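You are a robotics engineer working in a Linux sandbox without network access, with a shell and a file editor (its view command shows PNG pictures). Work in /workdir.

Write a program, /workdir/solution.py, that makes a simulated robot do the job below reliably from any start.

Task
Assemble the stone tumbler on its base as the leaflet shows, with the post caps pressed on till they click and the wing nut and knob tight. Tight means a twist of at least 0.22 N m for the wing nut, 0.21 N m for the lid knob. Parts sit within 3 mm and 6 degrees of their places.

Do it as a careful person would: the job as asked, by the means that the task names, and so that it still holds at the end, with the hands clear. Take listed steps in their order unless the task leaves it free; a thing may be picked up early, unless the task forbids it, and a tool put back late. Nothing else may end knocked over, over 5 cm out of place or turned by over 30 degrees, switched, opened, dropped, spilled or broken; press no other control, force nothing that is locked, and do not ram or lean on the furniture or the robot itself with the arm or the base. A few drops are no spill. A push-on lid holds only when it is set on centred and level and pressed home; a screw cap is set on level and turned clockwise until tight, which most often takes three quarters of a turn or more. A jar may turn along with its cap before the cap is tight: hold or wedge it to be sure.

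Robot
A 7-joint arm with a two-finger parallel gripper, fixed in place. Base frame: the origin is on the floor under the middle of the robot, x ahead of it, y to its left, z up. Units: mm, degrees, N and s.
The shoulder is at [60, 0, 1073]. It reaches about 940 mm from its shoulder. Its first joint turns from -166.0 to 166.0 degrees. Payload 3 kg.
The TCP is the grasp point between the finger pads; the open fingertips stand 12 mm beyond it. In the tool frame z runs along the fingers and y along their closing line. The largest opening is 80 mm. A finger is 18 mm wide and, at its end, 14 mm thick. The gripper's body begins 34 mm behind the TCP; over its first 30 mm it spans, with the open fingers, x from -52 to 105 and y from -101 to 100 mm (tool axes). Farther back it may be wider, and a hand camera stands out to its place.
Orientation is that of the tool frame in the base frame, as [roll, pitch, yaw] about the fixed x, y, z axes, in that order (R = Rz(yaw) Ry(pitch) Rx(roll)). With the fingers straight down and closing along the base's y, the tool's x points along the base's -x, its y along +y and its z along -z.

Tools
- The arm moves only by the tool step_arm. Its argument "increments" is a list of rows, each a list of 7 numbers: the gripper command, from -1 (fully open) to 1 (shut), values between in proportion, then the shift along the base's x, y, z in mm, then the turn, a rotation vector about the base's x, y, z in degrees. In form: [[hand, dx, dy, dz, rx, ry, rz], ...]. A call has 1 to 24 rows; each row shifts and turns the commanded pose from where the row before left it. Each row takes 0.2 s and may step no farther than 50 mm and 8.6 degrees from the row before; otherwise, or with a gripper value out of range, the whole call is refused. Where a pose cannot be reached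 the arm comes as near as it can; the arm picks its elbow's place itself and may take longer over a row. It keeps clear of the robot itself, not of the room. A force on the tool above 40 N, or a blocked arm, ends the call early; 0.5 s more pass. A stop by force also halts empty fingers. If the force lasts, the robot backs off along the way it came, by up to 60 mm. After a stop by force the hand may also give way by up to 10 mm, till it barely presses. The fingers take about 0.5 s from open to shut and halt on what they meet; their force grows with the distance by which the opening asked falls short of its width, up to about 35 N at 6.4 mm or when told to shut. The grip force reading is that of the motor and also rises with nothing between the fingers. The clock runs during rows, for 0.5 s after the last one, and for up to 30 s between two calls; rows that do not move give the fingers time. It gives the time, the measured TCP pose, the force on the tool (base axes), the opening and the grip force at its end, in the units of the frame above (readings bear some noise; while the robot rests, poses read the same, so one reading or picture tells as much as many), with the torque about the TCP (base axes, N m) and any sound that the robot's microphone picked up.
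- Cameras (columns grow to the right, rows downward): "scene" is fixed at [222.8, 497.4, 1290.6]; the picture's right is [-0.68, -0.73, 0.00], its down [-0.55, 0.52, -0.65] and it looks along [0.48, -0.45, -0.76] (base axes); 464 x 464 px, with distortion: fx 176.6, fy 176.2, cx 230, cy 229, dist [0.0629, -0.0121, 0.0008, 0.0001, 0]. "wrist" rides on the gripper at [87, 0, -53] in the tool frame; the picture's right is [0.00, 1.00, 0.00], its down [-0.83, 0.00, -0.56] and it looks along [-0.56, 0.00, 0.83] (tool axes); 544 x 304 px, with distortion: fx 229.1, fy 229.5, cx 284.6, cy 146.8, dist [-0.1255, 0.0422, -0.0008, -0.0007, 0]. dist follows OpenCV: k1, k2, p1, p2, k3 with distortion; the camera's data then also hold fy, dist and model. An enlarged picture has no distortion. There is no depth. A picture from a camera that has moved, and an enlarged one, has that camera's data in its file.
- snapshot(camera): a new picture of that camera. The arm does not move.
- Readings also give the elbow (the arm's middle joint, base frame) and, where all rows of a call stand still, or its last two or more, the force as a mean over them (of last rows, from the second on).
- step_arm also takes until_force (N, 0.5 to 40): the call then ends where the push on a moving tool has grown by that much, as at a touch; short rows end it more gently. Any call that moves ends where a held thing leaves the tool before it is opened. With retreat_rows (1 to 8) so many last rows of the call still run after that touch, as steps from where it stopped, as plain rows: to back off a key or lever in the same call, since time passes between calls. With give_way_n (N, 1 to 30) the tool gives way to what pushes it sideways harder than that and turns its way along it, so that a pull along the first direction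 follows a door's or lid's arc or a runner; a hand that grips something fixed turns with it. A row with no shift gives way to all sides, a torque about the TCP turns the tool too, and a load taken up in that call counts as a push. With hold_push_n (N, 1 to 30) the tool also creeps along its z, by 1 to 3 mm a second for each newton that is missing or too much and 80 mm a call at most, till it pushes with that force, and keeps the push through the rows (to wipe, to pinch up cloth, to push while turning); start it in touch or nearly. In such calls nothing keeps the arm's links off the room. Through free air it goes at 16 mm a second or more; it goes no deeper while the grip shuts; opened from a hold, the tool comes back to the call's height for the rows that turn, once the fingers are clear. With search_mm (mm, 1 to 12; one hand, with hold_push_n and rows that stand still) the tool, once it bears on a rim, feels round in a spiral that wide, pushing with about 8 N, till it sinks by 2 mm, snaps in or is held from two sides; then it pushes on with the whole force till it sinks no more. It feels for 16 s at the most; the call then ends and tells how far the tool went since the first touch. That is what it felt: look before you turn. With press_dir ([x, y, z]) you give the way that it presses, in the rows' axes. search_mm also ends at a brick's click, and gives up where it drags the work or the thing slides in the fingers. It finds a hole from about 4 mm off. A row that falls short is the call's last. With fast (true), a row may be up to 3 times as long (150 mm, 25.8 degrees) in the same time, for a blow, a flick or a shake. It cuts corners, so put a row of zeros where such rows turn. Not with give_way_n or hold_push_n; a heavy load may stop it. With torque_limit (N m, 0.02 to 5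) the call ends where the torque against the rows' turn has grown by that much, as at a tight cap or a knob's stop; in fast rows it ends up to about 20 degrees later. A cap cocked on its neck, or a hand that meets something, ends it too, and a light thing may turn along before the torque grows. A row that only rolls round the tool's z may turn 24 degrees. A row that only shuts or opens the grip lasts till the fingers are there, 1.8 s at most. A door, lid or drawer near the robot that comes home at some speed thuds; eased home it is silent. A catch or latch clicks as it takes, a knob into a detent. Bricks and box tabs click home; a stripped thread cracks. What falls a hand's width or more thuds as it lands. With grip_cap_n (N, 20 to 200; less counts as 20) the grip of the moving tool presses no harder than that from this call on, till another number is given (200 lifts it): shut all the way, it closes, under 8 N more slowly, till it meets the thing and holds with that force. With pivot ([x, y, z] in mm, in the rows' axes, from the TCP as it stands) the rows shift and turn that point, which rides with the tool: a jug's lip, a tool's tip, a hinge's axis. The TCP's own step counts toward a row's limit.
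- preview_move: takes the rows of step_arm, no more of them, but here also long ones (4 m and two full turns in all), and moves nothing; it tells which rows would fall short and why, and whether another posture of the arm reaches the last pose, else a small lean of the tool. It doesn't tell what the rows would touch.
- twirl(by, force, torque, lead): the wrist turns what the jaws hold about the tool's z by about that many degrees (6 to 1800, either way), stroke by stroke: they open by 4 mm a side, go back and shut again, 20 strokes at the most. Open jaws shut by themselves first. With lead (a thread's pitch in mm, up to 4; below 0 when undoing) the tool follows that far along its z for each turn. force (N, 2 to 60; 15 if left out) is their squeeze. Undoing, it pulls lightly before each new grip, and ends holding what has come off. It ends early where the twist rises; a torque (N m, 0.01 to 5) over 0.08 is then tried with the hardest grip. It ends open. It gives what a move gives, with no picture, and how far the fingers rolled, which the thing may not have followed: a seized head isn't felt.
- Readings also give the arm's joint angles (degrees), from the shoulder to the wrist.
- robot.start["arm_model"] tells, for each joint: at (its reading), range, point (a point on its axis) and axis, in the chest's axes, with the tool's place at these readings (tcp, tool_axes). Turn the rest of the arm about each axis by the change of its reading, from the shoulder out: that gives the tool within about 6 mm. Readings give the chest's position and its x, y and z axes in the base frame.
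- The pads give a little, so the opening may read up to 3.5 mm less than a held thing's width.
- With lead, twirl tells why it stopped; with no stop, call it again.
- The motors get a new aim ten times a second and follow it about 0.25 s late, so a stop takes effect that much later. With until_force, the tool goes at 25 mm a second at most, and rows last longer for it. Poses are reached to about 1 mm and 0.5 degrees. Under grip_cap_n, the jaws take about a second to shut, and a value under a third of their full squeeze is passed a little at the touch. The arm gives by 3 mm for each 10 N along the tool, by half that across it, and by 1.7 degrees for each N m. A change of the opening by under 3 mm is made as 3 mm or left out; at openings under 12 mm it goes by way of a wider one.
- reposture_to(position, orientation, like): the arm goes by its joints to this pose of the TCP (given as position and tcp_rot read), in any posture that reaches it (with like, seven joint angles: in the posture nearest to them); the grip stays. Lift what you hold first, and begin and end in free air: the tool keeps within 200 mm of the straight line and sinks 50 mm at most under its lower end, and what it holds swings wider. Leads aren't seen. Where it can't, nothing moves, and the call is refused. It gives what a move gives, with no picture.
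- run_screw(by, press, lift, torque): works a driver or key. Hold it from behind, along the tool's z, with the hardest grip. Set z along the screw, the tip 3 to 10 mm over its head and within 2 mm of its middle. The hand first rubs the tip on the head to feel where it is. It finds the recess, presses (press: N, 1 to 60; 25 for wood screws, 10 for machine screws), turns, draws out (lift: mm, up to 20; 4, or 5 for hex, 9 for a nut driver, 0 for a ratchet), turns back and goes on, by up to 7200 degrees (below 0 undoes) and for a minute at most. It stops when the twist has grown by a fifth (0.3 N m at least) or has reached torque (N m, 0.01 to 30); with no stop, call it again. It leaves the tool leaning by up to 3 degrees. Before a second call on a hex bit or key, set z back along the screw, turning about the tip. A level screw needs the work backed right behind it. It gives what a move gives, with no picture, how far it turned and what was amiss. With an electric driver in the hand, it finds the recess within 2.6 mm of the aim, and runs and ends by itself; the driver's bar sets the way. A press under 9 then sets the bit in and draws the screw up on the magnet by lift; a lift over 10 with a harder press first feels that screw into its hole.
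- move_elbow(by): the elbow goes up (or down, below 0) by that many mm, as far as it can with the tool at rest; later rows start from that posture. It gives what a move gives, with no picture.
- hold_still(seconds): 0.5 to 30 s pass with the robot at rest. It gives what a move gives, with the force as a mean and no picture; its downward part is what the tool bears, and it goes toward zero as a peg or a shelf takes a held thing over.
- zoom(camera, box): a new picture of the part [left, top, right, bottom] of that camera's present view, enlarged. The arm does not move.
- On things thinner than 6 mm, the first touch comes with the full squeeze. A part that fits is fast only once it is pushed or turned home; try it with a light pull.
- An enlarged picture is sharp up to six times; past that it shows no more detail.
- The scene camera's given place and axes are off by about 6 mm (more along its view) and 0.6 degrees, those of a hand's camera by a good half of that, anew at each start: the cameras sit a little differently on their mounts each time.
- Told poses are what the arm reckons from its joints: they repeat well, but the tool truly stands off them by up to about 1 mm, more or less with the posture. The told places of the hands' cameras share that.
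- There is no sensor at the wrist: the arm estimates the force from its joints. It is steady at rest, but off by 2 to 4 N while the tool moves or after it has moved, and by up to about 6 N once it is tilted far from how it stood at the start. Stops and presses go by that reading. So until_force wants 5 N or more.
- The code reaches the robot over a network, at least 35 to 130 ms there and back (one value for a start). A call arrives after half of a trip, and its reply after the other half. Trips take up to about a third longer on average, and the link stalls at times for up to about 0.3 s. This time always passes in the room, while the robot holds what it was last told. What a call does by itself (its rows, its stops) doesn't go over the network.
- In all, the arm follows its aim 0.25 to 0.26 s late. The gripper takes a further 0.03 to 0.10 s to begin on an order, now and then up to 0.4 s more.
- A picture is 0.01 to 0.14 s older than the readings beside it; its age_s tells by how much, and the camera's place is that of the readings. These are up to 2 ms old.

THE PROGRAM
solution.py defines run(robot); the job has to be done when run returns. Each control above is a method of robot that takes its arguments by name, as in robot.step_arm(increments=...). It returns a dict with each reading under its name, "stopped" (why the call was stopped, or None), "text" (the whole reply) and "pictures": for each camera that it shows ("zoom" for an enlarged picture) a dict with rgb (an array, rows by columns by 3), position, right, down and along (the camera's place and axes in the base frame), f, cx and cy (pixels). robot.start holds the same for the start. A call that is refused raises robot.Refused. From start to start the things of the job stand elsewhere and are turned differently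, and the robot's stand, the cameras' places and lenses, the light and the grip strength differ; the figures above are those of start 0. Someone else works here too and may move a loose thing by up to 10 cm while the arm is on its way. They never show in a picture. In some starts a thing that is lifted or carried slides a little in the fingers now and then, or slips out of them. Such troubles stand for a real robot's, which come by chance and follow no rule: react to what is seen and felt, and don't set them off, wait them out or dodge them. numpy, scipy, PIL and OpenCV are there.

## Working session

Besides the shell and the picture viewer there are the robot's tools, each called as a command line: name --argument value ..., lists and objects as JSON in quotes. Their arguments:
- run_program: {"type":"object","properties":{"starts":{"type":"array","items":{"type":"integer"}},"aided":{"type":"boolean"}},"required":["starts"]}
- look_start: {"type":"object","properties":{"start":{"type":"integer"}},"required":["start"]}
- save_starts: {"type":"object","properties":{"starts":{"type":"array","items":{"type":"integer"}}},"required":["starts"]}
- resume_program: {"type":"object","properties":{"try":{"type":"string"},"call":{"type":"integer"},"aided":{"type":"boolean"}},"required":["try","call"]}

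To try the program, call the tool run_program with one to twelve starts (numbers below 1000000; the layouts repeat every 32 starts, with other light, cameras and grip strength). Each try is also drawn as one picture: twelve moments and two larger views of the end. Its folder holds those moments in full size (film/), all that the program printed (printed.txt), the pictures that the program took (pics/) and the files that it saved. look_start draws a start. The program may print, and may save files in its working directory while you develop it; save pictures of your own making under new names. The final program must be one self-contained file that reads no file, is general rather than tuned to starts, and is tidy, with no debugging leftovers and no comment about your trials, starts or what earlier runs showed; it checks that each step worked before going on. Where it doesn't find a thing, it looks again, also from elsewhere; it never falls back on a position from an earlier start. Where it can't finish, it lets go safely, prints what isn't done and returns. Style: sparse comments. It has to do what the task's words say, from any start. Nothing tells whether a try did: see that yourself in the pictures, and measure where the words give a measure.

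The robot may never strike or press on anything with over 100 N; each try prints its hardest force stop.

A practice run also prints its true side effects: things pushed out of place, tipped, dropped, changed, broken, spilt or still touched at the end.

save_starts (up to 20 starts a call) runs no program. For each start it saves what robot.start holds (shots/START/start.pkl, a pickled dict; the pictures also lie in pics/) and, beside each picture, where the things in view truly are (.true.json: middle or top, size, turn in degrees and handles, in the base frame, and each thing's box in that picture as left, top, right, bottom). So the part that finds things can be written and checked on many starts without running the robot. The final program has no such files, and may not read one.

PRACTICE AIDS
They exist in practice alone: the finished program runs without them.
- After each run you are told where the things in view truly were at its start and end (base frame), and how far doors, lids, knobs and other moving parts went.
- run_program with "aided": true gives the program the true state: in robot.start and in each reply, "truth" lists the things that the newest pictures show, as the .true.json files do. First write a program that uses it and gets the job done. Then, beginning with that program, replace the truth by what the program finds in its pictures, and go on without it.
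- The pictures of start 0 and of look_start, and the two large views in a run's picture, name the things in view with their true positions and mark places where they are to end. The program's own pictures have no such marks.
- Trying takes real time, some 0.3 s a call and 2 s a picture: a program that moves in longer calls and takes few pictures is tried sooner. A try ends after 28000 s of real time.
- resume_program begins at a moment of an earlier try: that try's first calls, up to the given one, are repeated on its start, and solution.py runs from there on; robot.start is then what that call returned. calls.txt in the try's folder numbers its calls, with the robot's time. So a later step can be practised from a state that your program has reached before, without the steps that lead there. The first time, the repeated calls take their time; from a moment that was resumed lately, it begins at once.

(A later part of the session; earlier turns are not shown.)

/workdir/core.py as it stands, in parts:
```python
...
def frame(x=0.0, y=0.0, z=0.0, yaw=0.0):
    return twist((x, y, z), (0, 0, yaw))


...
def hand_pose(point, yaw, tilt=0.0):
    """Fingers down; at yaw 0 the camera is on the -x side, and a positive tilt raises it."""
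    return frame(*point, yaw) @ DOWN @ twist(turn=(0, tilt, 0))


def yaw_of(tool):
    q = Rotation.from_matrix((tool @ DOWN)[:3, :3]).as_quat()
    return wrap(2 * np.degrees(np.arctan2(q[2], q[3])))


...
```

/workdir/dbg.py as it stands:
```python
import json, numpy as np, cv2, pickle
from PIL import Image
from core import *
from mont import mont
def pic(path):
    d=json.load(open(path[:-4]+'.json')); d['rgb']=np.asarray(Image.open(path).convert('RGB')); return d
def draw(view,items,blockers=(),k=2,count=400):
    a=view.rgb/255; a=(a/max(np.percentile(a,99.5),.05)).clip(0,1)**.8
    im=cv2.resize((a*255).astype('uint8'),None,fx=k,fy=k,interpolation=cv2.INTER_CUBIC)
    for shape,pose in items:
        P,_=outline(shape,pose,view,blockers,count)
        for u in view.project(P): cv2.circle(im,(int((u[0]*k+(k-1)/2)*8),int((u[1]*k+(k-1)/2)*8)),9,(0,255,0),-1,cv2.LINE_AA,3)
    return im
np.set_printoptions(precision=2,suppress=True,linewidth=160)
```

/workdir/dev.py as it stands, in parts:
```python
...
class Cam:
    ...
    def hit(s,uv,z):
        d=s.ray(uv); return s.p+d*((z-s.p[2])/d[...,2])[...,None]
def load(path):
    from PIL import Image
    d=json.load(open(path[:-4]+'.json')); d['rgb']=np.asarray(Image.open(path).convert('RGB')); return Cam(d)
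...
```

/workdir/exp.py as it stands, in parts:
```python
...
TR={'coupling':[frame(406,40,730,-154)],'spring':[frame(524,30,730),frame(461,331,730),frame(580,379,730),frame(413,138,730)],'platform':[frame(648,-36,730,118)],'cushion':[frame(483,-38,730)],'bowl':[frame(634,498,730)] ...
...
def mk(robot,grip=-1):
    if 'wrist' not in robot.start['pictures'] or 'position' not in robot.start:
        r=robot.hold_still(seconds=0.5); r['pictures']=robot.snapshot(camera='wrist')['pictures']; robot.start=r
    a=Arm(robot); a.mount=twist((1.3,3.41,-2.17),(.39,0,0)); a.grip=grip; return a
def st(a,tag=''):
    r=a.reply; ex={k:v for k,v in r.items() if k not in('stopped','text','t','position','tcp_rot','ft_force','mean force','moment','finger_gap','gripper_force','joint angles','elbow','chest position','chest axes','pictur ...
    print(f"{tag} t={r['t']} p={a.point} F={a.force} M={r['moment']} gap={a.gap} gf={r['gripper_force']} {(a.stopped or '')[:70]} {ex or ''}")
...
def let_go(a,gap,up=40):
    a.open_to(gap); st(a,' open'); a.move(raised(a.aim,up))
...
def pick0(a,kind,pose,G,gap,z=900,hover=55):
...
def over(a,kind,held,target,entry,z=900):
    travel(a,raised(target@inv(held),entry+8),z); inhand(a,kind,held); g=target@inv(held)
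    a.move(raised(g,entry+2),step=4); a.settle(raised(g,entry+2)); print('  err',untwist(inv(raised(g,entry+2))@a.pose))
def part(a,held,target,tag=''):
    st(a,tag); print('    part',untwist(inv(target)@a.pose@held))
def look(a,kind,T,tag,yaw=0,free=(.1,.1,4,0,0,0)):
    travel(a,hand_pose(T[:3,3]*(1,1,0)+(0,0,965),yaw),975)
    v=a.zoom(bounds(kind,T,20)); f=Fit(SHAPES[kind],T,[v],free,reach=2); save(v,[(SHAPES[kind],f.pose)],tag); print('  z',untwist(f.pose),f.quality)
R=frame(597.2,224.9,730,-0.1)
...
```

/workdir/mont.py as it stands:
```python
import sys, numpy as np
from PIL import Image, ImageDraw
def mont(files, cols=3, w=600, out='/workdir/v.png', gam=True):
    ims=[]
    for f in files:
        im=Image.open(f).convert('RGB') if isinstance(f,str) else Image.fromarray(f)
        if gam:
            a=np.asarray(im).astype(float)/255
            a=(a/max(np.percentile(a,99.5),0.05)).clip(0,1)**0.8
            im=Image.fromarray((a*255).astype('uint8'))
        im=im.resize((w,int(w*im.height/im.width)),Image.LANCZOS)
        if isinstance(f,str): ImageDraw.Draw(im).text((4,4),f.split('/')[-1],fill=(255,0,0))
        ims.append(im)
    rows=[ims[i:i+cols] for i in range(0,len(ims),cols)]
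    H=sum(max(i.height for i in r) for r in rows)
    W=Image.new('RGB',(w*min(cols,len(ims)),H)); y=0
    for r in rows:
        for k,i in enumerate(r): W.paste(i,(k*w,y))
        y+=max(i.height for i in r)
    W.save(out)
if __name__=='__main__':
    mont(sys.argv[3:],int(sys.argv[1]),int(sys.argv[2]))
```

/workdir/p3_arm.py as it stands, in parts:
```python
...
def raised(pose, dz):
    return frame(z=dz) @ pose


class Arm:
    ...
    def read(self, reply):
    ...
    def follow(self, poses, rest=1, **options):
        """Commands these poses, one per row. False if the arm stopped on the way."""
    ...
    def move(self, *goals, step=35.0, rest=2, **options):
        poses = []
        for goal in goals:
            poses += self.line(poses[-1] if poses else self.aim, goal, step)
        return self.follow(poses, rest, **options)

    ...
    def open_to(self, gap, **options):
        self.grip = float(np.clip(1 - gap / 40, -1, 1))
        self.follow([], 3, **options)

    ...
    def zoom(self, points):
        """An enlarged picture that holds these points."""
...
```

resume_program --try "018_start0" --call 552

```text
start 0: the program ran to its end; ended at 1146 s after 61 calls; force stops 0; side effects: none; picture: runs/022_start0/film.png
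truly, at the start (base frame, mm): drive coupling middle [406.0, 40.0, 746.0], turned -154.0 degrees; coil spring middle [524.0, 30.0, 747.0], turned 138.0 degrees; coil spring middle [461.0, 331.0, 747.0], turned 34.0 degrees; coil spring middle [580.0, 379.0, 747.0], turned -102.0 degrees; coil spring middle [413.0, 138.0, 747.0], turned -177.0 degrees; bowl platform middle [648.0, -36.0, 794.0], turned 118.0 degrees; bowl cushion middle [483.0, -38.0, 735.0], turned -90.0 degrees; tumbler bowl middle [634.0, 498.0, 767.0], turned 92.0 degrees; steel spacer middle [539.0, 96.0, 735.0], turned 68.0 degrees; bowl lid middle [447.0, 454.0, 744.0], turned -94.0 degrees; nylon washer middle [483.0, 192.0, 735.0], turned 141.0 degrees; post cap middle [703.0, 317.0, 740.0], turned -6.0 degrees; post cap middle [468.0, 64.0, 740.0], turned -159.0 degrees; post cap middle [452.0, 104.0, 740.0], turned 83.0 degrees; post cap middle [380.0, -7.0, 740.0], turned 79.0 degrees; wing nut middle [655.0, 92.0, 739.0], turned -16.0 degrees
truly, at the end (base frame, mm): bowl platform middle [598.0, 225.0, 878.0], turned 91.0 degrees; tumbler bowl middle [598.0, 225.0, 866.0], turned -3.0 degrees; bowl lid middle [598.0, 226.0, 912.0], turned -122.0 degrees; nylon washer middle [598.0, 226.0, 931.0], turned 143.0 degrees; post cap middle [548.0, 275.0, 829.0], turned -102.0 degrees; post cap middle [548.0, 175.0, 830.0], turned 78.0 degrees; lid knob middle [598.0, 225.0, 945.0], turned -11.0 degrees; leaflet middle [921.0, 438.0, 863.0], turned -92.0 degrees
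 the tool got"}
    part [-0.23  0.1  -0.4  -0.03  0.1   0.  ]
 open t=986.4 p=[598.4 224.1 940.7] F=[-1.67 -0.25  0.75] M=[0.09, -0.11, 0.06] gap=35.9 gf=0.1  
  z [596.55 222.77 925.73   0.     0.    -0.  ] 0.8176879102149986
knob at [ 501.92 -116.66  730.      0.     -0.      0.  ] 0.6
 down t=999.6 p=[ 502.2 -116.6  743.6] F=[-0.06  0.33  1.12] M=[0.05, 0.15, 0.01] gap=45.9 gf=0.0  
 shut t=1001.0 p=[ 502.2 -116.6  743.6] F=[-0.14  0.34  1.19] M=[0.04, 0.15, 0.02] gap=30.6 gf=35.0  
 up t=1003.0 p=[ 502.  -116.4  768.6] F=[-0.31  0.6   0.91] M=[-0.07, 0.05, -0.06] gap=30.6 gf=35.0  
  in hand change [-3.57 -0.9   2.58 -0.12  2.01  0.75] 0.83
  in hand change [-3.41 -0.85  2.43 -0.06  2.26  0.65] 0.79
  err [ 0.71 -0.31  0.5   0.   -0.2   0.1 ]
 low t=1017.7 p=[596.6 223.4 953.3] F=[-0.1  0.6  0.6] M=[0.1, 0.08, -0.03] gap=30.5 gf=34.7 stopped in row 12: the force on the tool changed by as much as was ask {'stopped in row 12': "the force on the tool changed by as much as was asked; the commanded pose now lies on the row's line, as far along as the tool got"}
    part [-0.58 -0.23  3.7   0.1  -0.2   0.  ]
t: 1082.3
position: [596.9, 223.0, 950.5]
tcp_rot: [179.9, -0.1, -120.3]
ft_force: [-1.0, -0.4, -0.1]
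mean force: [-1.12, -0.3, -0.03]
moment: [0.13, -0.11, -0.13]
finger_gap: 47.7
gripper_force: 0.1
joint angles: [9.8, 14.4, 13.1, 119.0, -4.4, 47.1, -34.1]
elbow: [210.9, 45.2, 1358.9]
chest position: [0.2, -0.1, 1073.1]
chest axes: [[1.0, 0.0, 0.0], [0.0, 1.0, 0.0], [0.0, 0.0, 1.0]]
fingers rolled: 900.0
strokes: 7
t: 1132.6
position: [597.9, 224.2, 949.2]
tcp_rot: [180.0, 0.5, -125.2]
ft_force: [-0.4, 0.0, 0.7]
mean force: [-0.44, -0.04, 0.72]
moment: [-0.05, -0.01, -0.31]
finger_gap: 47.3
gripper_force: 0.0
joint angles: [9.4, 14.6, 13.6, 119.1, -4.4, 46.3, -29.2]
elbow: [212.3, 45.1, 1358.9]
chest position: [0.2, -0.1, 1073.1]
chest axes: [[1.0, 0.0, 0.0], [0.0, 1.0, 0.0], [0.0, 0.0, 1.0]]
fingers rolled: 596.0
strokes: 6
stopped: the twist at the wrist rose to the torque asked for
t: 1146.0
position: [597.4, 224.1, 949.1]
tcp_rot: [-179.9, 0.4, -150.6]
ft_force: [0.2, -0.6, 1.1]
mean force: [0.34, -0.38, 0.85]
moment: [0.12, 0.21, -0.07]
finger_gap: 49.0
gripper_force: 0.1
joint angles: [12.3, 14.3, 10.7, 119.3, -3.6, 46.2, -4.2]
elbow: [209.9, 48.0, 1358.9]
chest position: [0.2, -0.1, 1073.1]
chest axes: [[1.0, 0.0, 0.0], [0.0, 1.0, 0.0], [0.0, 0.0, 1.0]]
fingers rolled: 11.0
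strokes: 2
stopped: the twist at the wrist rose to the torque asked for
```

```bash
cd /workdir; grep -n "twirl" runs/022_start0/calls.txt; cat > solution.py <<'E'
import sys; sys.path.insert(0,'/workdir')
from exp import *
def run(robot):
    a=mk(robot,1); R=frame(596.6,223.8,730)
    h=pick0(a,'lid',TR['lid'][0],hand_pose((0,0,23),50),56,z=1000)
    T=R@frame(0,0,168,-30)
    over(a,'lid',h,T,46,z=1000)
    a.move(raised(a.aim,-52),step=2,until_force=8); part(a,h,T,' low')
    let_go(a,50,50); look(a,'lid',T,'lid_on')
    h=pick0(a,'washer',TR['washer'][0],hand_pose((2,0,15),16,-20),40,z=1000)
    T=R@frame(0,0,196)
    over(a,'washer',h,T,18,z=1000)
    a.move(raised(a.aim,-24),step=2,until_force=8); part(a,h,T,' low')
    let_go(a,36,50); look(a,'washer',T,'washer_on')
    h=pick0(a,'knob',TR['knob'][0],hand_pose((0,0,13.5),0),46,z=1000)
    T=R@frame(0,0,206,60)
    over(a,'knob',h,T,9,z=1000)
    a.move(raised(a.aim,-14),step=1,until_force=6); part(a,h,T,' low')
    def kn():
        r=robot.zoom(camera='wrist',box=[240,120,330,220]); return [(t['middle'][2],t.get('turn')) for t in r['truth'] if 'knob' in t['name']]
    print(robot.zoom(camera='wrist',box=[240,120,330,220])['truth'][:2])
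    for k in range(4):
        r=robot.twirl(by=1800,force=15,torque=0.35,lead=1); print(r['fingers rolled'],r['stopped'],r['position']); a.read(r); a.aim=a.pose; a.grip=1-a.gap/40
        if a.stopped: break
    print(kn())
    a.move(hand_pose(a.point,120))
    for k in range(8):
        a.follow([a.aim@frame(yaw=3)],3); st(a,'free')
    a.open_to(0); print(kn())
    for k in range(30):
        a.follow([a.aim@frame(yaw=4)],3); st(a,f'{yaw_of(a.pose):.1f} {kn() if k%2 else ""}')
        if abs(a.reply['moment'][2])>.9: break
E
```

```text
608:608 1082.3 s twirl
610:610 1132.6 s twirl
612:612 1146.0 s twirl
```

resume_program --try "018_start0" --call 552 --aided true

```text
start 0: the program crashed; ended at 1159 s after 63 calls; force stops 0; side effects: none; picture: runs/023_start0/film.png
truly, at the start (base frame, mm): drive coupling middle [406.0, 40.0, 746.0], turned -154.0 degrees; coil spring middle [524.0, 30.0, 747.0], turned 138.0 degrees; coil spring middle [461.0, 331.0, 747.0], turned 34.0 degrees; coil spring middle [580.0, 379.0, 747.0], turned -102.0 degrees; coil spring middle [413.0, 138.0, 747.0], turned -177.0 degrees; bowl platform middle [648.0, -36.0, 794.0], turned 118.0 degrees; bowl cushion middle [483.0, -38.0, 735.0], turned -90.0 degrees; tumbler bowl middle [634.0, 498.0, 767.0], turned 92.0 degrees; steel spacer middle [539.0, 96.0, 735.0], turned 68.0 degrees; bowl lid middle [447.0, 454.0, 744.0], turned -94.0 degrees; nylon washer middle [483.0, 192.0, 735.0], turned 141.0 degrees; post cap middle [703.0, 317.0, 740.0], turned -6.0 degrees; post cap middle [468.0, 64.0, 740.0], turned -159.0 degrees; post cap middle [452.0, 104.0, 740.0], turned 83.0 degrees; post cap middle [380.0, -7.0, 740.0], turned 79.0 degrees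; wing nut middle [655.0, 92.0, 739.0], turned -16.0 degrees
truly, at the end (base frame, mm): bowl platform middle [598.0, 225.0, 878.0], turned 91.0 degrees; tumbler bowl middle [598.0, 225.0, 866.0], turned -3.0 degrees; steel spacer middle [598.0, 225.0, 874.0], turned -11.0 degrees; bowl lid middle [451.0, 449.0, 744.0], turned -86.0 degrees; nylon washer middle [599.0, 225.0, 899.0], turned 146.0 degrees; post cap middle [548.0, 275.0, 829.0], turned -102.0 degrees; post cap middle [548.0, 175.0, 829.0], turned 78.0 degrees; wing nut middle [598.0, 225.0, 888.0], turned 161.0 degrees; lid knob middle [598.0, 225.0, 945.0], turned -123.0 degrees; leaflet middle [921.0, 438.0, 863.0], turned -92.0 degrees
[0.15, -0.12, -0.05] gap=22.9 gf=35.6  
 up t=980.9 p=[484.  190.5 770.3] F=[-0.55  0.24  1.25] M=[-0.01, 0.03, 0.08] gap=22.9 gf=34.7  
  in hand change [ 0.05 -1.16  0.55 -0.31  0.28 -0.14] 0.71
  in hand change [-0.27 -1.15  0.87 -0.21  0.36 -0.12] 0.76
  err [-0.5  -0.56  0.71 -0.    0.1  -0.  ]
 low t=994.0 p=[598.5 223.7 936.6] F=[-1.37  0.43  0.26] M=[-0.09, -0.1, -0.1] gap=22.9 gf=34.6  
    part [ 0.21 -0.25 -4.2  -0.03  0.1   0.  ]
 open t=995.3 p=[598.5 223.7 936.6] F=[-1.29  0.47  0.34] M=[-0.1, -0.12, -0.11] gap=35.9 gf=0.2  
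  z [596.6  223.75 925.96   0.     0.     0.  ] 0.06991600885384103
knob at [ 501.69 -116.61  730.      0.     -0.     -0.  ] 0.61
 down t=1009.6 p=[ 501.9 -116.8  743.8] F=[-0.1  0.4  1.1] M=[-0.12, 0.1, -0.05] gap=45.9 gf=0.1  
 shut t=1011.0 p=[ 501.8 -116.9  743.6] F=[0.02 0.75 1.02] M=[-0.06, 0.03, -0.08] gap=30.6 gf=34.9  
 up t=1012.9 p=[ 502.  -116.3  768. ] F=[-0.14 -0.42  0.85] M=[0.18, -0.07, -0.06] gap=30.6 gf=34.9  
  in hand change [-4.01 -1.15  2.41 -0.34  2.44  1.18] 0.83
  in hand change [-3.52 -1.17  2.09 -0.34  2.68  1.06] 0.79
  err [-0.05 -0.47 -0.5  -0.1  -0.    0.1 ]
 low t=1027.3 p=[597.1 223.3 955.8] F=[-0.6 -0.9  1.1] M=[0.1, 0.07, -0.2] gap=30.2 gf=34.3 stopped in row 11: the force on the tool changed by as much as was ask {'stopped in row 11': "the force on the tool changed by as much as was asked; the commanded pose now lies on the row's line, as far along as the tool got"}
    part [-0.4  -0.47  6.    0.1   0.   -0.1 ]
[{'name': 'coil spring', 'centre': [549.0, 275.0, 797.0], 'size': [19.0, 19.0, 34.0], 'yaw': -109.0, 'tilt': 0, 'foot_top_z': [780.0, 814.0]}, {'name': 'coil spring', 'centre': [547.0, 174.0, 797.0], 'size': [19.0, 19.0, 34.0], 'yaw': -180.0, 'tilt': 0, 'foot_top_z': [780.0, 814.0]}]
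1040.0 None [597.2, 223.9, 952.7]
661.0 the twist at the wrist rose to the torque asked for [598.2, 224.4, 951.2]
Traceback (most recent call last):
  File "solution.py", line 25, in run
    print(kn())
          ~~^^
  File "solution.py", line 20, in kn
    r=robot.zoom(camera='wrist',box=[240,120,330,220]); return [(t['middle'][2],t.get('turn')) for t in r['truth'] if 'knob' in t['name']]
                                                                 ~^^^^^^^^^^
KeyError: 'middle'
```

```bash
cd /workdir; tail -50 runs/023_start0/printed.txt | cut -c1-420
```

```text
lid at [446.78 452.96 730.    -0.     0.     0.  ] 0.65
 down t=938.7 p=[446.5 452.9 752.8] F=[-1.   0.3  2.2] M=[-0.11, 0.0, 0.02] gap=55.9 gf=0.0  
 shut t=940.1 p=[446.5 452.9 752.9] F=[-0.74  0.44  1.95] M=[0.01, 0.16, -0.01] gap=35.4 gf=34.9  
 up t=942.0 p=[446.8 452.8 777.3] F=[ 0.47 -0.33 -0.98] M=[0.06, -0.02, -0.04] gap=35.4 gf=35.0  
  in hand change [-0.63 -0.78  1.42 -0.1   0.3   0.17] 0.82
  in hand change [-0.43  0.04 -0.72 -0.07 -0.72 -0.01] 0.11
  err [-0.07 -0.01 -0.5   0.1  -0.1   0.2 ]
 low t=964.6 p=[597.  224.1 954.8] F=[ 0.2 -1.   1.7] M=[0.07, 0.2, -0.11] gap=0.0 gf=24.8 stopped in row 11: the force on the tool changed by as much as was ask {'stopped in row 11': "the force on the tool changed by as much as was asked; the commanded pose now lies on the row's line, as far along as the tool got"}
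    part [ 0.51  0.49 34.   -0.06 -0.08 -0.2 ]
 open t=966.0 p=[597.  224.1 954.8] F=[ 0.42 -0.45  0.71] M=[0.06, 0.16, -0.03] gap=49.7 gf=0.0  
  z [596.5  223.67 891.4   -0.     0.   -30.  ] 0.40269276458942155
washer at [482.24 190.46 730.    -0.     0.     0.  ] 0.85
 down t=977.6 p=[483.9 190.6 744.8] F=[-1.92 -1.19  1.42] M=[0.17, -0.11, -0.03] gap=39.7 gf=0.2  
 shut t=979.0 p=[483.9 190.6 744.8] F=[-2.08 -1.27  1.52] M=[0.15, -0.12, -0.05] gap=22.9 gf=35.6  
 up t=980.9 p=[484.  190.5 770.3] F=[-0.55  0.24  1.25] M=[-0.01, 0.03, 0.08] gap=22.9 gf=34.7  
  in hand change [ 0.05 -1.16  0.55 -0.31  0.28 -0.14] 0.71
  in hand change [-0.27 -1.15  0.87 -0.21  0.36 -0.12] 0.76
  err [-0.5  -0.56  0.71 -0.    0.1  -0.  ]
 low t=994.0 p=[598.5 223.7 936.6] F=[-1.37  0.43  0.26] M=[-0.09, -0.1, -0.1] gap=22.9 gf=34.6  
    part [ 0.21 -0.25 -4.2  -0.03  0.1   0.  ]
 open t=995.3 p=[598.5 223.7 936.6] F=[-1.29  0.47  0.34] M=[-0.1, -0.12, -0.11] gap=35.9 gf=0.2  
  z [596.6  223.75 925.96   0.     0.     0.  ] 0.06991600885384103
knob at [ 501.69 -116.61  730.      0.     -0.     -0.  ] 0.61
 down t=1009.6 p=[ 501.9 -116.8  743.8] F=[-0.1  0.4  1.1] M=[-0.12, 0.1, -0.05] gap=45.9 gf=0.1  
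 shut t=1011.0 p=[ 501.8 -116.9  743.6] F=[0.02 0.75 1.02] M=[-0.06, 0.03, -0.08] gap=30.6 gf=34.9  
 up t=1012.9 p=[ 502.  -116.3  768. ] F=[-0.14 -0.42  0.85] M=[0.18, -0.07, -0.06] gap=30.6 gf=34.9  
  in hand change [-4.01 -1.15  2.41 -0.34  2.44  1.18] 0.83
  in hand change [-3.52 -1.17  2.09 -0.34  2.68  1.06] 0.79
  err [-0.05 -0.47 -0.5  -0.1  -0.    0.1 ]
 low t=1027.3 p=[597.1 223.3 955.8] F=[-0.6 -0.9  1.1] M=[0.1, 0.07, -0.2] gap=30.2 gf=34.3 stopped in row 11: the force on the tool changed by as much as was ask {'stopped in row 11': "the force on the tool changed by as much as was asked; the commanded pose now lies on the row's line, as far along as the tool got"}
    part [-0.4  -0.47  6.    0.1   0.   -0.1 ]
[{'name': 'coil spring', 'centre': [549.0, 275.0, 797.0], 'size': [19.0, 19.0, 34.0], 'yaw': -109.0, 'tilt': 0, 'foot_top_z': [780.0, 814.0]}, {'name': 'coil spring', 'centre': [547.0, 174.0, 797.0], 'size': [19.0, 19.0, 34.0], 'yaw': -180.0, 'tilt': 0, 'foot_top_z': [780.0, 814.0]}]
1040.0 None [597.2, 223.9, 952.7]
661.0 the twist at the wrist rose to the torque asked for [598.2, 224.4, 951.2]
Traceback (most recent call last):
  File "solution.py", line 25, in run
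    print(kn())
          ~~^^
  File "solution.py", line 20, in kn
    r=robot.zoom(camera='wrist',box=[240,120,330,220]); return [(t['middle'][2],t.get('turn')) for t in r['truth'] if 'knob' in t['name']]
                                                                 ~^^^^^^^^^^
KeyError: 'middle'
```

```bash
cd /workdir; sed -i "s/t\['middle'\]\[2\],t.get('turn')/t['centre'][2],t['yaw']/" solution.py
```

```text
(no output)
```

resume_program --try "018_start0" --call 552 --aided true

```text
start 0: the program ran to its end; ended at 1194 s after 116 calls; force stops 0; side effects: tu knob is still touched; picture: runs/024_start0/film.png
truly, at the start (base frame, mm): drive coupling middle [406.0, 40.0, 746.0], turned -154.0 degrees; coil spring middle [524.0, 30.0, 747.0], turned 138.0 degrees; coil spring middle [461.0, 331.0, 747.0], turned 34.0 degrees; coil spring middle [580.0, 379.0, 747.0], turned -102.0 degrees; coil spring middle [413.0, 138.0, 747.0], turned -177.0 degrees; bowl platform middle [648.0, -36.0, 794.0], turned 118.0 degrees; bowl cushion middle [483.0, -38.0, 735.0], turned -90.0 degrees; tumbler bowl middle [634.0, 498.0, 767.0], turned 92.0 degrees; steel spacer middle [539.0, 96.0, 735.0], turned 68.0 degrees; bowl lid middle [447.0, 454.0, 744.0], turned -94.0 degrees; nylon washer middle [483.0, 192.0, 735.0], turned 141.0 degrees; post cap middle [703.0, 317.0, 740.0], turned -6.0 degrees; post cap middle [468.0, 64.0, 740.0], turned -159.0 degrees; post cap middle [452.0, 104.0, 740.0], turned 83.0 degrees; post cap middle [380.0, -7.0, 740.0], turned 79.0 degrees; wing nut middle [655.0, 92.0, 739.0], turned -16.0 degrees
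truly, at the end (base frame, mm): bowl platform middle [598.0, 225.0, 879.0], turned 89.0 degrees; tumbler bowl middle [598.0, 225.0, 867.0], turned -5.0 degrees; bowl lid middle [598.0, 225.0, 912.0], turned -125.0 degrees; nylon washer middle [598.0, 224.0, 931.0], turned 140.0 degrees; post cap middle [548.0, 275.0, 830.0], turned -102.0 degrees; post cap middle [548.0, 175.0, 829.0], turned 78.0 degrees; lid knob middle [598.0, 224.0, 945.0], turned -169.0 degrees; leaflet middle [921.0, 438.0, 863.0], turned -92.0 degrees
0.19] gap=30.2 gf=34.9  
64.7 [(945.0, -159.0)] t=1164.1 p=[597. 223. 949.] F=[0.25 0.15 1.6 ] M=[0.05, 0.38, 0.53] gap=30.2 gf=34.6  
60.9  t=1165.5 p=[597.  223.2 949. ] F=[ 0.62 -0.23  0.95] M=[0.06, 0.32, 0.38] gap=30.4 gf=35.0  
57.0 [(945.0, -165.0)] t=1166.9 p=[597.  223.2 949.1] F=[0.45 0.   0.88] M=[0.14, 0.11, 0.48] gap=30.4 gf=35.2  
52.7  t=1168.3 p=[597.  223.2 949.1] F=[-0.57 -0.62  0.43] M=[0.09, -0.02, 0.19] gap=30.7 gf=35.0  
48.6 [(945.0, -166.0)] t=1169.6 p=[596.7 223.1 949.1] F=[-3.1   0.94  0.02] M=[0.03, -0.06, 0.47] gap=31.0 gf=34.7  
44.7  t=1171.0 p=[596.6 223.1 949.1] F=[-1.07  0.41  0.77] M=[0.03, 0.26, 0.28] gap=31.1 gf=35.4  
40.5 [(945.0, -167.0)] t=1172.4 p=[596.5 223.3 949.1] F=[-2.74  1.32  0.36] M=[0.2, 0.02, 0.38] gap=31.1 gf=34.3  
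36.4  t=1173.8 p=[596.6 223.3 949.1] F=[-2.51  2.92  0.56] M=[0.03, 0.08, 0.23] gap=30.8 gf=35.0  
32.2 [(945.0, -167.0)] t=1175.1 p=[596.5 223.2 949.2] F=[-2.94  2.66  1.24] M=[-0.1, 0.05, 0.12] gap=30.5 gf=35.5  
28.8  t=1176.5 p=[596.4 223.3 949.2] F=[-3.18  1.46  1.36] M=[-0.02, 0.35, 0.27] gap=30.2 gf=35.0  
25.1 [(945.0, -167.0)] t=1177.9 p=[596.3 223.6 949. ] F=[-2.81  1.58  0.9 ] M=[0.17, 0.07, 0.64] gap=30.4 gf=35.1  
21.1  t=1179.3 p=[596.4 223.8 949. ] F=[-3.03  2.21  0.62] M=[-0.04, -0.05, 0.59] gap=30.6 gf=35.0  
16.8 [(945.0, -168.0)] t=1180.6 p=[596.5 224.1 949. ] F=[-2.83  2.59  1.27] M=[-0.12, 0.01, 0.39] gap=31.0 gf=34.8  
12.8  t=1182.0 p=[596.5 224.  949.1] F=[-0.02  2.55  0.86] M=[0.06, 0.06, 0.29] gap=31.1 gf=34.9  
8.2 [(945.0, -168.0)] t=1183.4 p=[596.8 224.1 949.2] F=[-0.79  3.06 -0.19] M=[0.0, 0.19, 0.02] gap=31.0 gf=34.9  
4.4  t=1184.8 p=[596.7 224.3 949.1] F=[-2.6   2.44  0.74] M=[0.14, 0.0, -0.02] gap=30.8 gf=35.1  
0.2 [(945.0, -168.0)] t=1186.1 p=[596.6 224.1 949.2] F=[-1.63  3.29  0.72] M=[-0.03, 0.11, -0.03] gap=30.4 gf=35.3  
-3.2  t=1187.5 p=[596.9 224.1 949.2] F=[-0.8   3.46  1.1 ] M=[-0.02, 0.08, 0.2] gap=30.2 gf=35.3  
-6.9 [(945.0, -169.0)] t=1188.9 p=[596.4 224.3 949.2] F=[-1.73  4.85  0.18] M=[-0.15, 0.12, 0.45] gap=30.4 gf=35.3  
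-11.0  t=1190.3 p=[596.9 224.2 949.3] F=[-1.46  4.27  0.35] M=[-0.11, 0.1, 0.29] gap=30.7 gf=34.8  
-15.3 [(945.0, -169.0)] t=1191.6 p=[597.1 224.2 949.2] F=[-0.51  3.53  0.56] M=[0.52, 0.05, 0.23] gap=31.0 gf=34.9  
-19.1  t=1193.0 p=[597.3 224.1 949.2] F=[-0.19  3.88  1.63] M=[0.2, 0.05, 0.4] gap=31.1 gf=35.3  
-23.6 [(945.0, -169.0)] t=1194.4 p=[597.6 224.1 949.3] F=[0.22 4.46 0.43] M=[0.05, 0.16, 0.29] gap=31.0 gf=35.0
```

```bash
cd /workdir; grep -n "left\|gap=0" runs/024_start0/printed.txt | cut -c1-200; tail -44 runs/024_start0/printed.txt | cut -c1-160
```

```text
    part [-0.28 -0.26  6.1   0.   -0.    0.  ]
[{'name': 'coil spring', 'centre': [549.0, 275.0, 797.0], 'size': [19.0, 19.0, 34.0], 'yaw': -109.0, 'tilt': 0, 'foot_top_z': [780.0, 814.0]}, {'name': 'coil sp
1040.0 None [597.0, 223.5, 950.8]
544.0 the twist at the wrist rose to the torque asked for [597.5, 222.6, 949.2]
[(945.0, -150.0)]
free t=1142.3 p=[597.7 222.7 949.1] F=[ 0.29 -0.02  1.03] M=[-0.06, 0.2, 0.03] gap=47.7 gf=0.0  
free t=1143.7 p=[597.7 222.5 948.9] F=[ 0.12 -0.09  0.92] M=[0.1, 0.04, -0.02] gap=47.7 gf=0.1  
free t=1145.0 p=[597.8 222.4 949. ] F=[ 0.09  0.36 -0.15] M=[-0.04, -0.02, -0.02] gap=47.7 gf=0.1  
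free t=1146.4 p=[597.8 222.4 948.9] F=[0.11 0.75 0.85] M=[-0.23, 0.11, -0.03] gap=47.7 gf=0.1  
free t=1147.7 p=[597.7 222.3 948.9] F=[ 0.53 -0.09 -0.26] M=[0.22, 0.22, 0.0] gap=47.7 gf=0.0  
free t=1149.1 p=[597.  222.9 948.8] F=[0.02 0.   0.4 ] M=[0.0, 0.11, 0.0] gap=47.7 gf=0.0  
free t=1150.4 p=[597.1 222.8 948.9] F=[-0.08 -0.95  1.02] M=[0.05, 0.11, -0.05] gap=47.7 gf=0.0  
free t=1151.8 p=[597.6 222.4 949. ] F=[ 0.58 -1.12  0.67] M=[0.14, 0.11, -0.15] gap=47.7 gf=0.0  
[(945.0, -150.0)]
92.8  t=1154.5 p=[597.9 222.9 949. ] F=[ 2.51 -1.08  1.01] M=[-0.08, -0.05, 0.01] gap=31.0 gf=35.1  
88.6 [(945.0, -153.0)] t=1155.9 p=[597.9 223.5 949.2] F=[3.75 1.36 0.18] M=[0.09, 0.27, 0.2] gap=31.1 gf=34.6  
84.6  t=1157.3 p=[597.5 223.1 949.1] F=[1.94 1.12 0.87] M=[0.04, -0.14, 0.21] gap=31.1 gf=35.1  
80.3 [(945.0, -153.0)] t=1158.6 p=[597.5 222.9 949. ] F=[0.   0.24 0.33] M=[-0.07, 0.12, 0.03] gap=30.9 gf=34.7  
76.0  t=1160.0 p=[597.4 223.2 949. ] F=[ 0.06 -0.39  1.15] M=[0.05, 0.15, -0.05] gap=30.5 gf=35.3  
72.6 [(945.0, -153.0)] t=1161.4 p=[597.3 223.  949. ] F=[ 0.39 -0.3   0.93] M=[0.02, 0.28, 0.13] gap=30.2 gf=34.9  
68.8  t=1162.8 p=[597.1 223.  949. ] F=[ 0.75 -0.03  0.99] M=[0.0, -0.02, 0.19] gap=30.2 gf=34.9  
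64.7 [(945.0, -159.0)] t=1164.1 p=[597. 223. 949.] F=[0.25 0.15 1.6 ] M=[0.05, 0.38, 0.53] gap=30.2 gf=34.6  
60.9  t=1165.5 p=[597.  223.2 949. ] F=[ 0.62 -0.23  0.95] M=[0.06, 0.32, 0.38] gap=30.4 gf=35.0  
57.0 [(945.0, -165.0)] t=1166.9 p=[597.  223.2 949.1] F=[0.45 0.   0.88] M=[0.14, 0.11, 0.48] gap=30.4 gf=35.2  
52.7  t=1168.3 p=[597.  223.2 949.1] F=[-0.57 -0.62  0.43] M=[0.09, -0.02, 0.19] gap=30.7 gf=35.0  
48.6 [(945.0, -166.0)] t=1169.6 p=[596.7 223.1 949.1] F=[-3.1   0.94  0.02] M=[0.03, -0.06, 0.47] gap=31.0 gf=34.7  
44.7  t=1171.0 p=[596.6 223.1 949.1] F=[-1.07  0.41  0.77] M=[0.03, 0.26, 0.28] gap=31.1 gf=35.4  
40.5 [(945.0, -167.0)] t=1172.4 p=[596.5 223.3 949.1] F=[-2.74  1.32  0.36] M=[0.2, 0.02, 0.38] gap=31.1 gf=34.3  
36.4  t=1173.8 p=[596.6 223.3 949.1] F=[-2.51  2.92  0.56] M=[0.03, 0.08, 0.23] gap=30.8 gf=35.0  
32.2 [(945.0, -167.0)] t=1175.1 p=[596.5 223.2 949.2] F=[-2.94  2.66  1.24] M=[-0.1, 0.05, 0.12] gap=30.5 gf=35.5  
28.8  t=1176.5 p=[596.4 223.3 949.2] F=[-3.18  1.46  1.36] M=[-0.02, 0.35, 0.27] gap=30.2 gf=35.0  
25.1 [(945.0, -167.0)] t=1177.9 p=[596.3 223.6 949. ] F=[-2.81  1.58  0.9 ] M=[0.17, 0.07, 0.64] gap=30.4 gf=35.1  
21.1  t=1179.3 p=[596.4 223.8 949. ] F=[-3.03  2.21  0.62] M=[-0.04, -0.05, 0.59] gap=30.6 gf=35.0  
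16.8 [(945.0, -168.0)] t=1180.6 p=[596.5 224.1 949. ] F=[-2.83  2.59  1.27] M=[-0.12, 0.01, 0.39] gap=31.0 gf=34.8  
12.8  t=1182.0 p=[596.5 224.  949.1] F=[-0.02  2.55  0.86] M=[0.06, 0.06, 0.29] gap=31.1 gf=34.9  
8.2 [(945.0, -168.0)] t=1183.4 p=[596.8 224.1 949.2] F=[-0.79  3.06 -0.19] M=[0.0, 0.19, 0.02] gap=31.0 gf=34.9  
4.4  t=1184.8 p=[596.7 224.3 949.1] F=[-2.6   2.44  0.74] M=[0.14, 0.0, -0.02] gap=30.8 gf=35.1  
0.2 [(945.0, -168.0)] t=1186.1 p=[596.6 224.1 949.2] F=[-1.63  3.29  0.72] M=[-0.03, 0.11, -0.03] gap=30.4 gf=35.3  
-3.2  t=1187.5 p=[596.9 224.1 949.2] F=[-0.8   3.46  1.1 ] M=[-0.02, 0.08, 0.2] gap=30.2 gf=35.3  
-6.9 [(945.0, -169.0)] t=1188.9 p=[596.4 224.3 949.2] F=[-1.73  4.85  0.18] M=[-0.15, 0.12, 0.45] gap=30.4 gf=35.3  
-11.0  t=1190.3 p=[596.9 224.2 949.3] F=[-1.46  4.27  0.35] M=[-0.11, 0.1, 0.29] gap=30.7 gf=34.8  
-15.3 [(945.0, -169.0)] t=1191.6 p=[597.1 224.2 949.2] F=[-0.51  3.53  0.56] M=[0.52, 0.05, 0.23] gap=31.0 gf=34.9  
-19.1  t=1193.0 p=[597.3 224.1 949.2] F=[-0.19  3.88  1.63] M=[0.2, 0.05, 0.4] gap=31.1 gf=35.3  
-23.6 [(945.0, -169.0)] t=1194.4 p=[597.6 224.1 949.3] F=[0.22 4.46 0.43] M=[0.05, 0.16, 0.29] gap=31.0 gf=35.0  
```

```bash
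cd /workdir
cat lay.py; python3 - <<'E'
import pickle,numpy as np,json,glob
for s in range(16):
    d=pickle.load(open(f'shots/{s}/start.pkl','rb')); c=d['pictures']['scene']
    p=np.array(c['position']); al=np.array(c['along']); hit=p+al*(730-p[2])/al[2]
    T={}
    for f in glob.glob(f'shots/{s}/pics/*.true.json'):
        j=json.load(open(f)); j=j if isinstance(j,list) else j.get('things',j)
        for t in j: T[t['name']]=t['centre']
    print(s,d['position'],d['tcp_rot'],np.round(d['joint angles']),'scene',p.round(),'hit',hit[:2].round(),c['rgb'].shape[:2],round(c['f']),'bowl',T.get('tumbler bowl'),'plat',T.get('bowl platform'),'leaf',T.get('leaflet'))
print(d['pictures']['wrist'].keys(), d.keys())
E
python3 mont.py 4 480 $(for s in 1 2 3 4 5 6 7 8 9 10 11 12; do echo shots/$s/pics/000_scene.png; done)
```

```text
import sys,pickle,json,numpy as np,cv2
from dev import *
ids=[int(a) for a in sys.argv[1:]]
tiles=[]
for i in ids:
    s=pickle.load(open(f'shots/{i}/start.pkl','rb'))
    t=json.load(open(f'shots/{i}/pics/000_scene.true.json'))['things']
    c=Cam(s['pictures']['scene'])
    S=3.5; x0,y0=-400,-600; n=460
    X,Y=np.meshgrid(x0+S*np.arange(n),y0+S*(n-1-np.arange(n)))
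    P=np.stack([X,Y,X*0+730],-1); uv=c.proj(P).astype(np.float32); uv[((P-c.p)@c.R[:,2])<50]=-1
    im=cv2.remap(c.rgb,uv[...,0],uv[...,1],cv2.INTER_LINEAR); im=(np.clip(im/255*1.6,0,1)**0.7*255).astype('uint8')
    px=lambda p:(int((p[0]-x0)/S),int(n-1-(p[1]-y0)/S))
    for x in t: cv2.circle(im,px(x['centre']),int(x['size'][0]/2/S)+1,(255,0,255),1)
    cv2.circle(im,px([60,0]),4,(255,0,0),-1); cv2.circle(im,px([60,0]),int(800/S),(255,0,0),1); cv2.circle(im,px([60,0]),int(330/S),(255,0,0),1);cv2.circle(im,px(s['position']),4,(0,255,0),-1)
    cv2.putText(im,str(i),(5,20),0,0.7,(255,255,0),2); tiles.append(im)
    r=[np.hypot(x['centre'][0]-60,x['centre'][1]) for x in t]
    print(i,'rmin %.0f %s rmax %.0f %s'%(min(r),t[np.argmin(r)]['name'],max(r),t[np.argmax(r)]['name']),s['joint angles'])
while len(tiles)%4: tiles.append(tiles[0]*0)
cv2.imwrite('v.png',np.vstack([np.hstack(tiles[i:i+4]) for i in range(0,len(tiles),4)])[...,::-1])
0 [402.7, -124.5, 1038.5] [180.0, -0.1, -180.0] [-19. -31.  -1. 154.  -1.  57. -19.] scene [ 223.  497. 1291.] hit [578. 167.] (464, 464) 177 bowl [634.0, 498.0, 767.0] plat [648.0, -36.0, 794.0] leaf None
1 [423.4, 223.3, 1022.6] [-180.0, 0.0, -180.0] [ 31. -17.   0. 145.   0.  52.  31.] scene [ 224. -497. 1449.] hit [ 663. -155.] (464, 464) 182 bowl [830.0, -176.0, 767.0] plat [543.0, -413.0, 794.0] leaf None
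2 [439.6, 205.8, 1046.9] [180.0, 0.0, -180.0] [ 27. -18.   2. 142.   1.  56.  28.] scene [ 221.  498. 1450.] hit [402. 266.] (464, 464) 209 bowl [665.0, 528.0, 767.0] plat [652.0, 161.0, 794.0] leaf None
3 [395.0, 162.4, 1031.8] [-180.0, 0.0, 180.0] [ 24. -28.   2. 153.   1.  55.  25.] scene [ 401. -646. 1450.] hit [601. -93.] (464, 464) 226 bowl [891.0, -53.0, 767.0] plat [541.0, -429.0, 794.0] leaf None
4 [382.7, -98.4, 1100.9] [179.9, 0.0, -179.9] [-14. -40.  -3. 151.  -2.  69. -16.] scene [ 222.  497. 1450.] hit [520.  36.] (464, 464) 197 bowl [668.0, 569.0, 767.0] plat [658.0, -42.0, 794.0] leaf None
5 [453.1, 33.0, 1060.3] [180.0, 0.0, -180.0] [  4. -26.   1. 147.   0.  59.   5.] scene [ 402.  499. 1290.] hit [557. 355.] (464, 464) 151 bowl [692.0, 411.0, 767.0] plat [645.0, -65.0, 794.0] leaf None
6 [102.6, 397.5, 1095.2] [-180.0, 0.0, 180.0] [ 76. -27.   8. 142.   4.  65.  81.] scene [ 399.  647. 1450.] hit [219. 237.] (464, 464) 180 bowl [683.0, 585.0, 767.0] plat [746.0, 77.0, 794.0] leaf None
7 [379.4, 143.9, 1081.7] [-179.9, 0.1, 180.0] [ 24. -36.   0. 151.   0.  65.  24.] scene [ 221.  498. 1450.] hit [362. 226.] (464, 464) 187 bowl [646.0, 621.0, 767.0] plat [643.0, 132.0, 794.0] leaf None
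8 [386.2, 96.6, 1104.5] [-180.0, 0.0, 180.0] [ 18. -39.  -1. 150.  -1.  69.  17.] scene [ 401.  647. 1450.] hit [600. 271.] (464, 464) 164 bowl [649.0, 667.0, 767.0] plat [670.0, 98.0, 794.0] leaf None
9 [417.4, 330.8, 1056.6] [180.0, 0.0, -179.9] [ 43.  -9.   0. 132.   0.  58.  43.] scene [  53.  650. 1290.] hit [375. 691.] (464, 464) 151 bowl [191.0, 837.0, 767.0] plat [573.0, 447.0, 794.0] leaf None
10 [492.8, 185.9, 1075.6] [-180.0, -0.1, 179.9] [ 23. -13.   0. 133.   0.  61.  23.] scene [ 401.  498. 1450.] hit [527. 248.] (464, 464) 200 bowl [706.0, 558.0, 767.0] plat [719.0, 56.0, 794.0] leaf None
11 [396.6, 57.2, 1089.7] [180.0, 0.0, 180.0] [ 11. -38.  -1. 152.  -1.  67.  10.] scene [ 401. -646. 1451.] hit [635.  52.] (464, 464) 231 bowl [768.0, 483.0, 767.0] plat [776.0, -16.0, 794.0] leaf None
12 [229.3, 439.4, 1026.1] [179.9, 0.0, -179.9] [ 68. -10.   1. 137.   0.  53.  69.] scene [ 398.  650. 1450.] hit [155. 659.] (464, 464) 176 bowl [128.0, 857.0, 767.0] plat [423.0, 490.0, 794.0] leaf None
13 [454.3, -158.3, 1064.8] [-179.9, 0.1, -180.0] [ -4. -22. -16. 142.  -7.  59. -16.] scene [ 223. -647. 1291.] hit [ 647. -195.] (464, 464) 172 bowl [729.0, 512.0, 767.0] plat [745.0, 11.0, 794.0] leaf None
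14 [367.9, 236.2, 1114.4] [179.9, 0.1, 180.0] [ 36. -30.   1. 142.   0.  68.  37.] scene [ 221.  498. 1450.] hit [300. 182.] (464, 464) 168 bowl [587.0, 593.0, 767.0] plat [548.0, 80.0, 794.0] leaf None
15 [499.5, -119.7, 1029.3] [-179.9, 0.1, -179.9] [  7. -14. -21. 140.  -6.  54. -10.] scene [ 403.  498. 1450.] hit [785. 155.] (464, 464) 167 bowl [776.0, 326.0, 767.0] plat [761.0, -60.0, 794.0] leaf None
dict_keys(['position', 'right', 'down', 'along', 'f', 'cx', 'cy', 'fy', 'dist', 'model', 'age_s', 'rgb']) dict_keys(['stopped', 'text', 't', 'position', 'tcp_rot', 'ft_force', 'moment', 'finger_gap', 'gripper_force', 'joint angles', 'elbow', 'chest position', 'chest axes', 'pictures', 'arm_model'])
```

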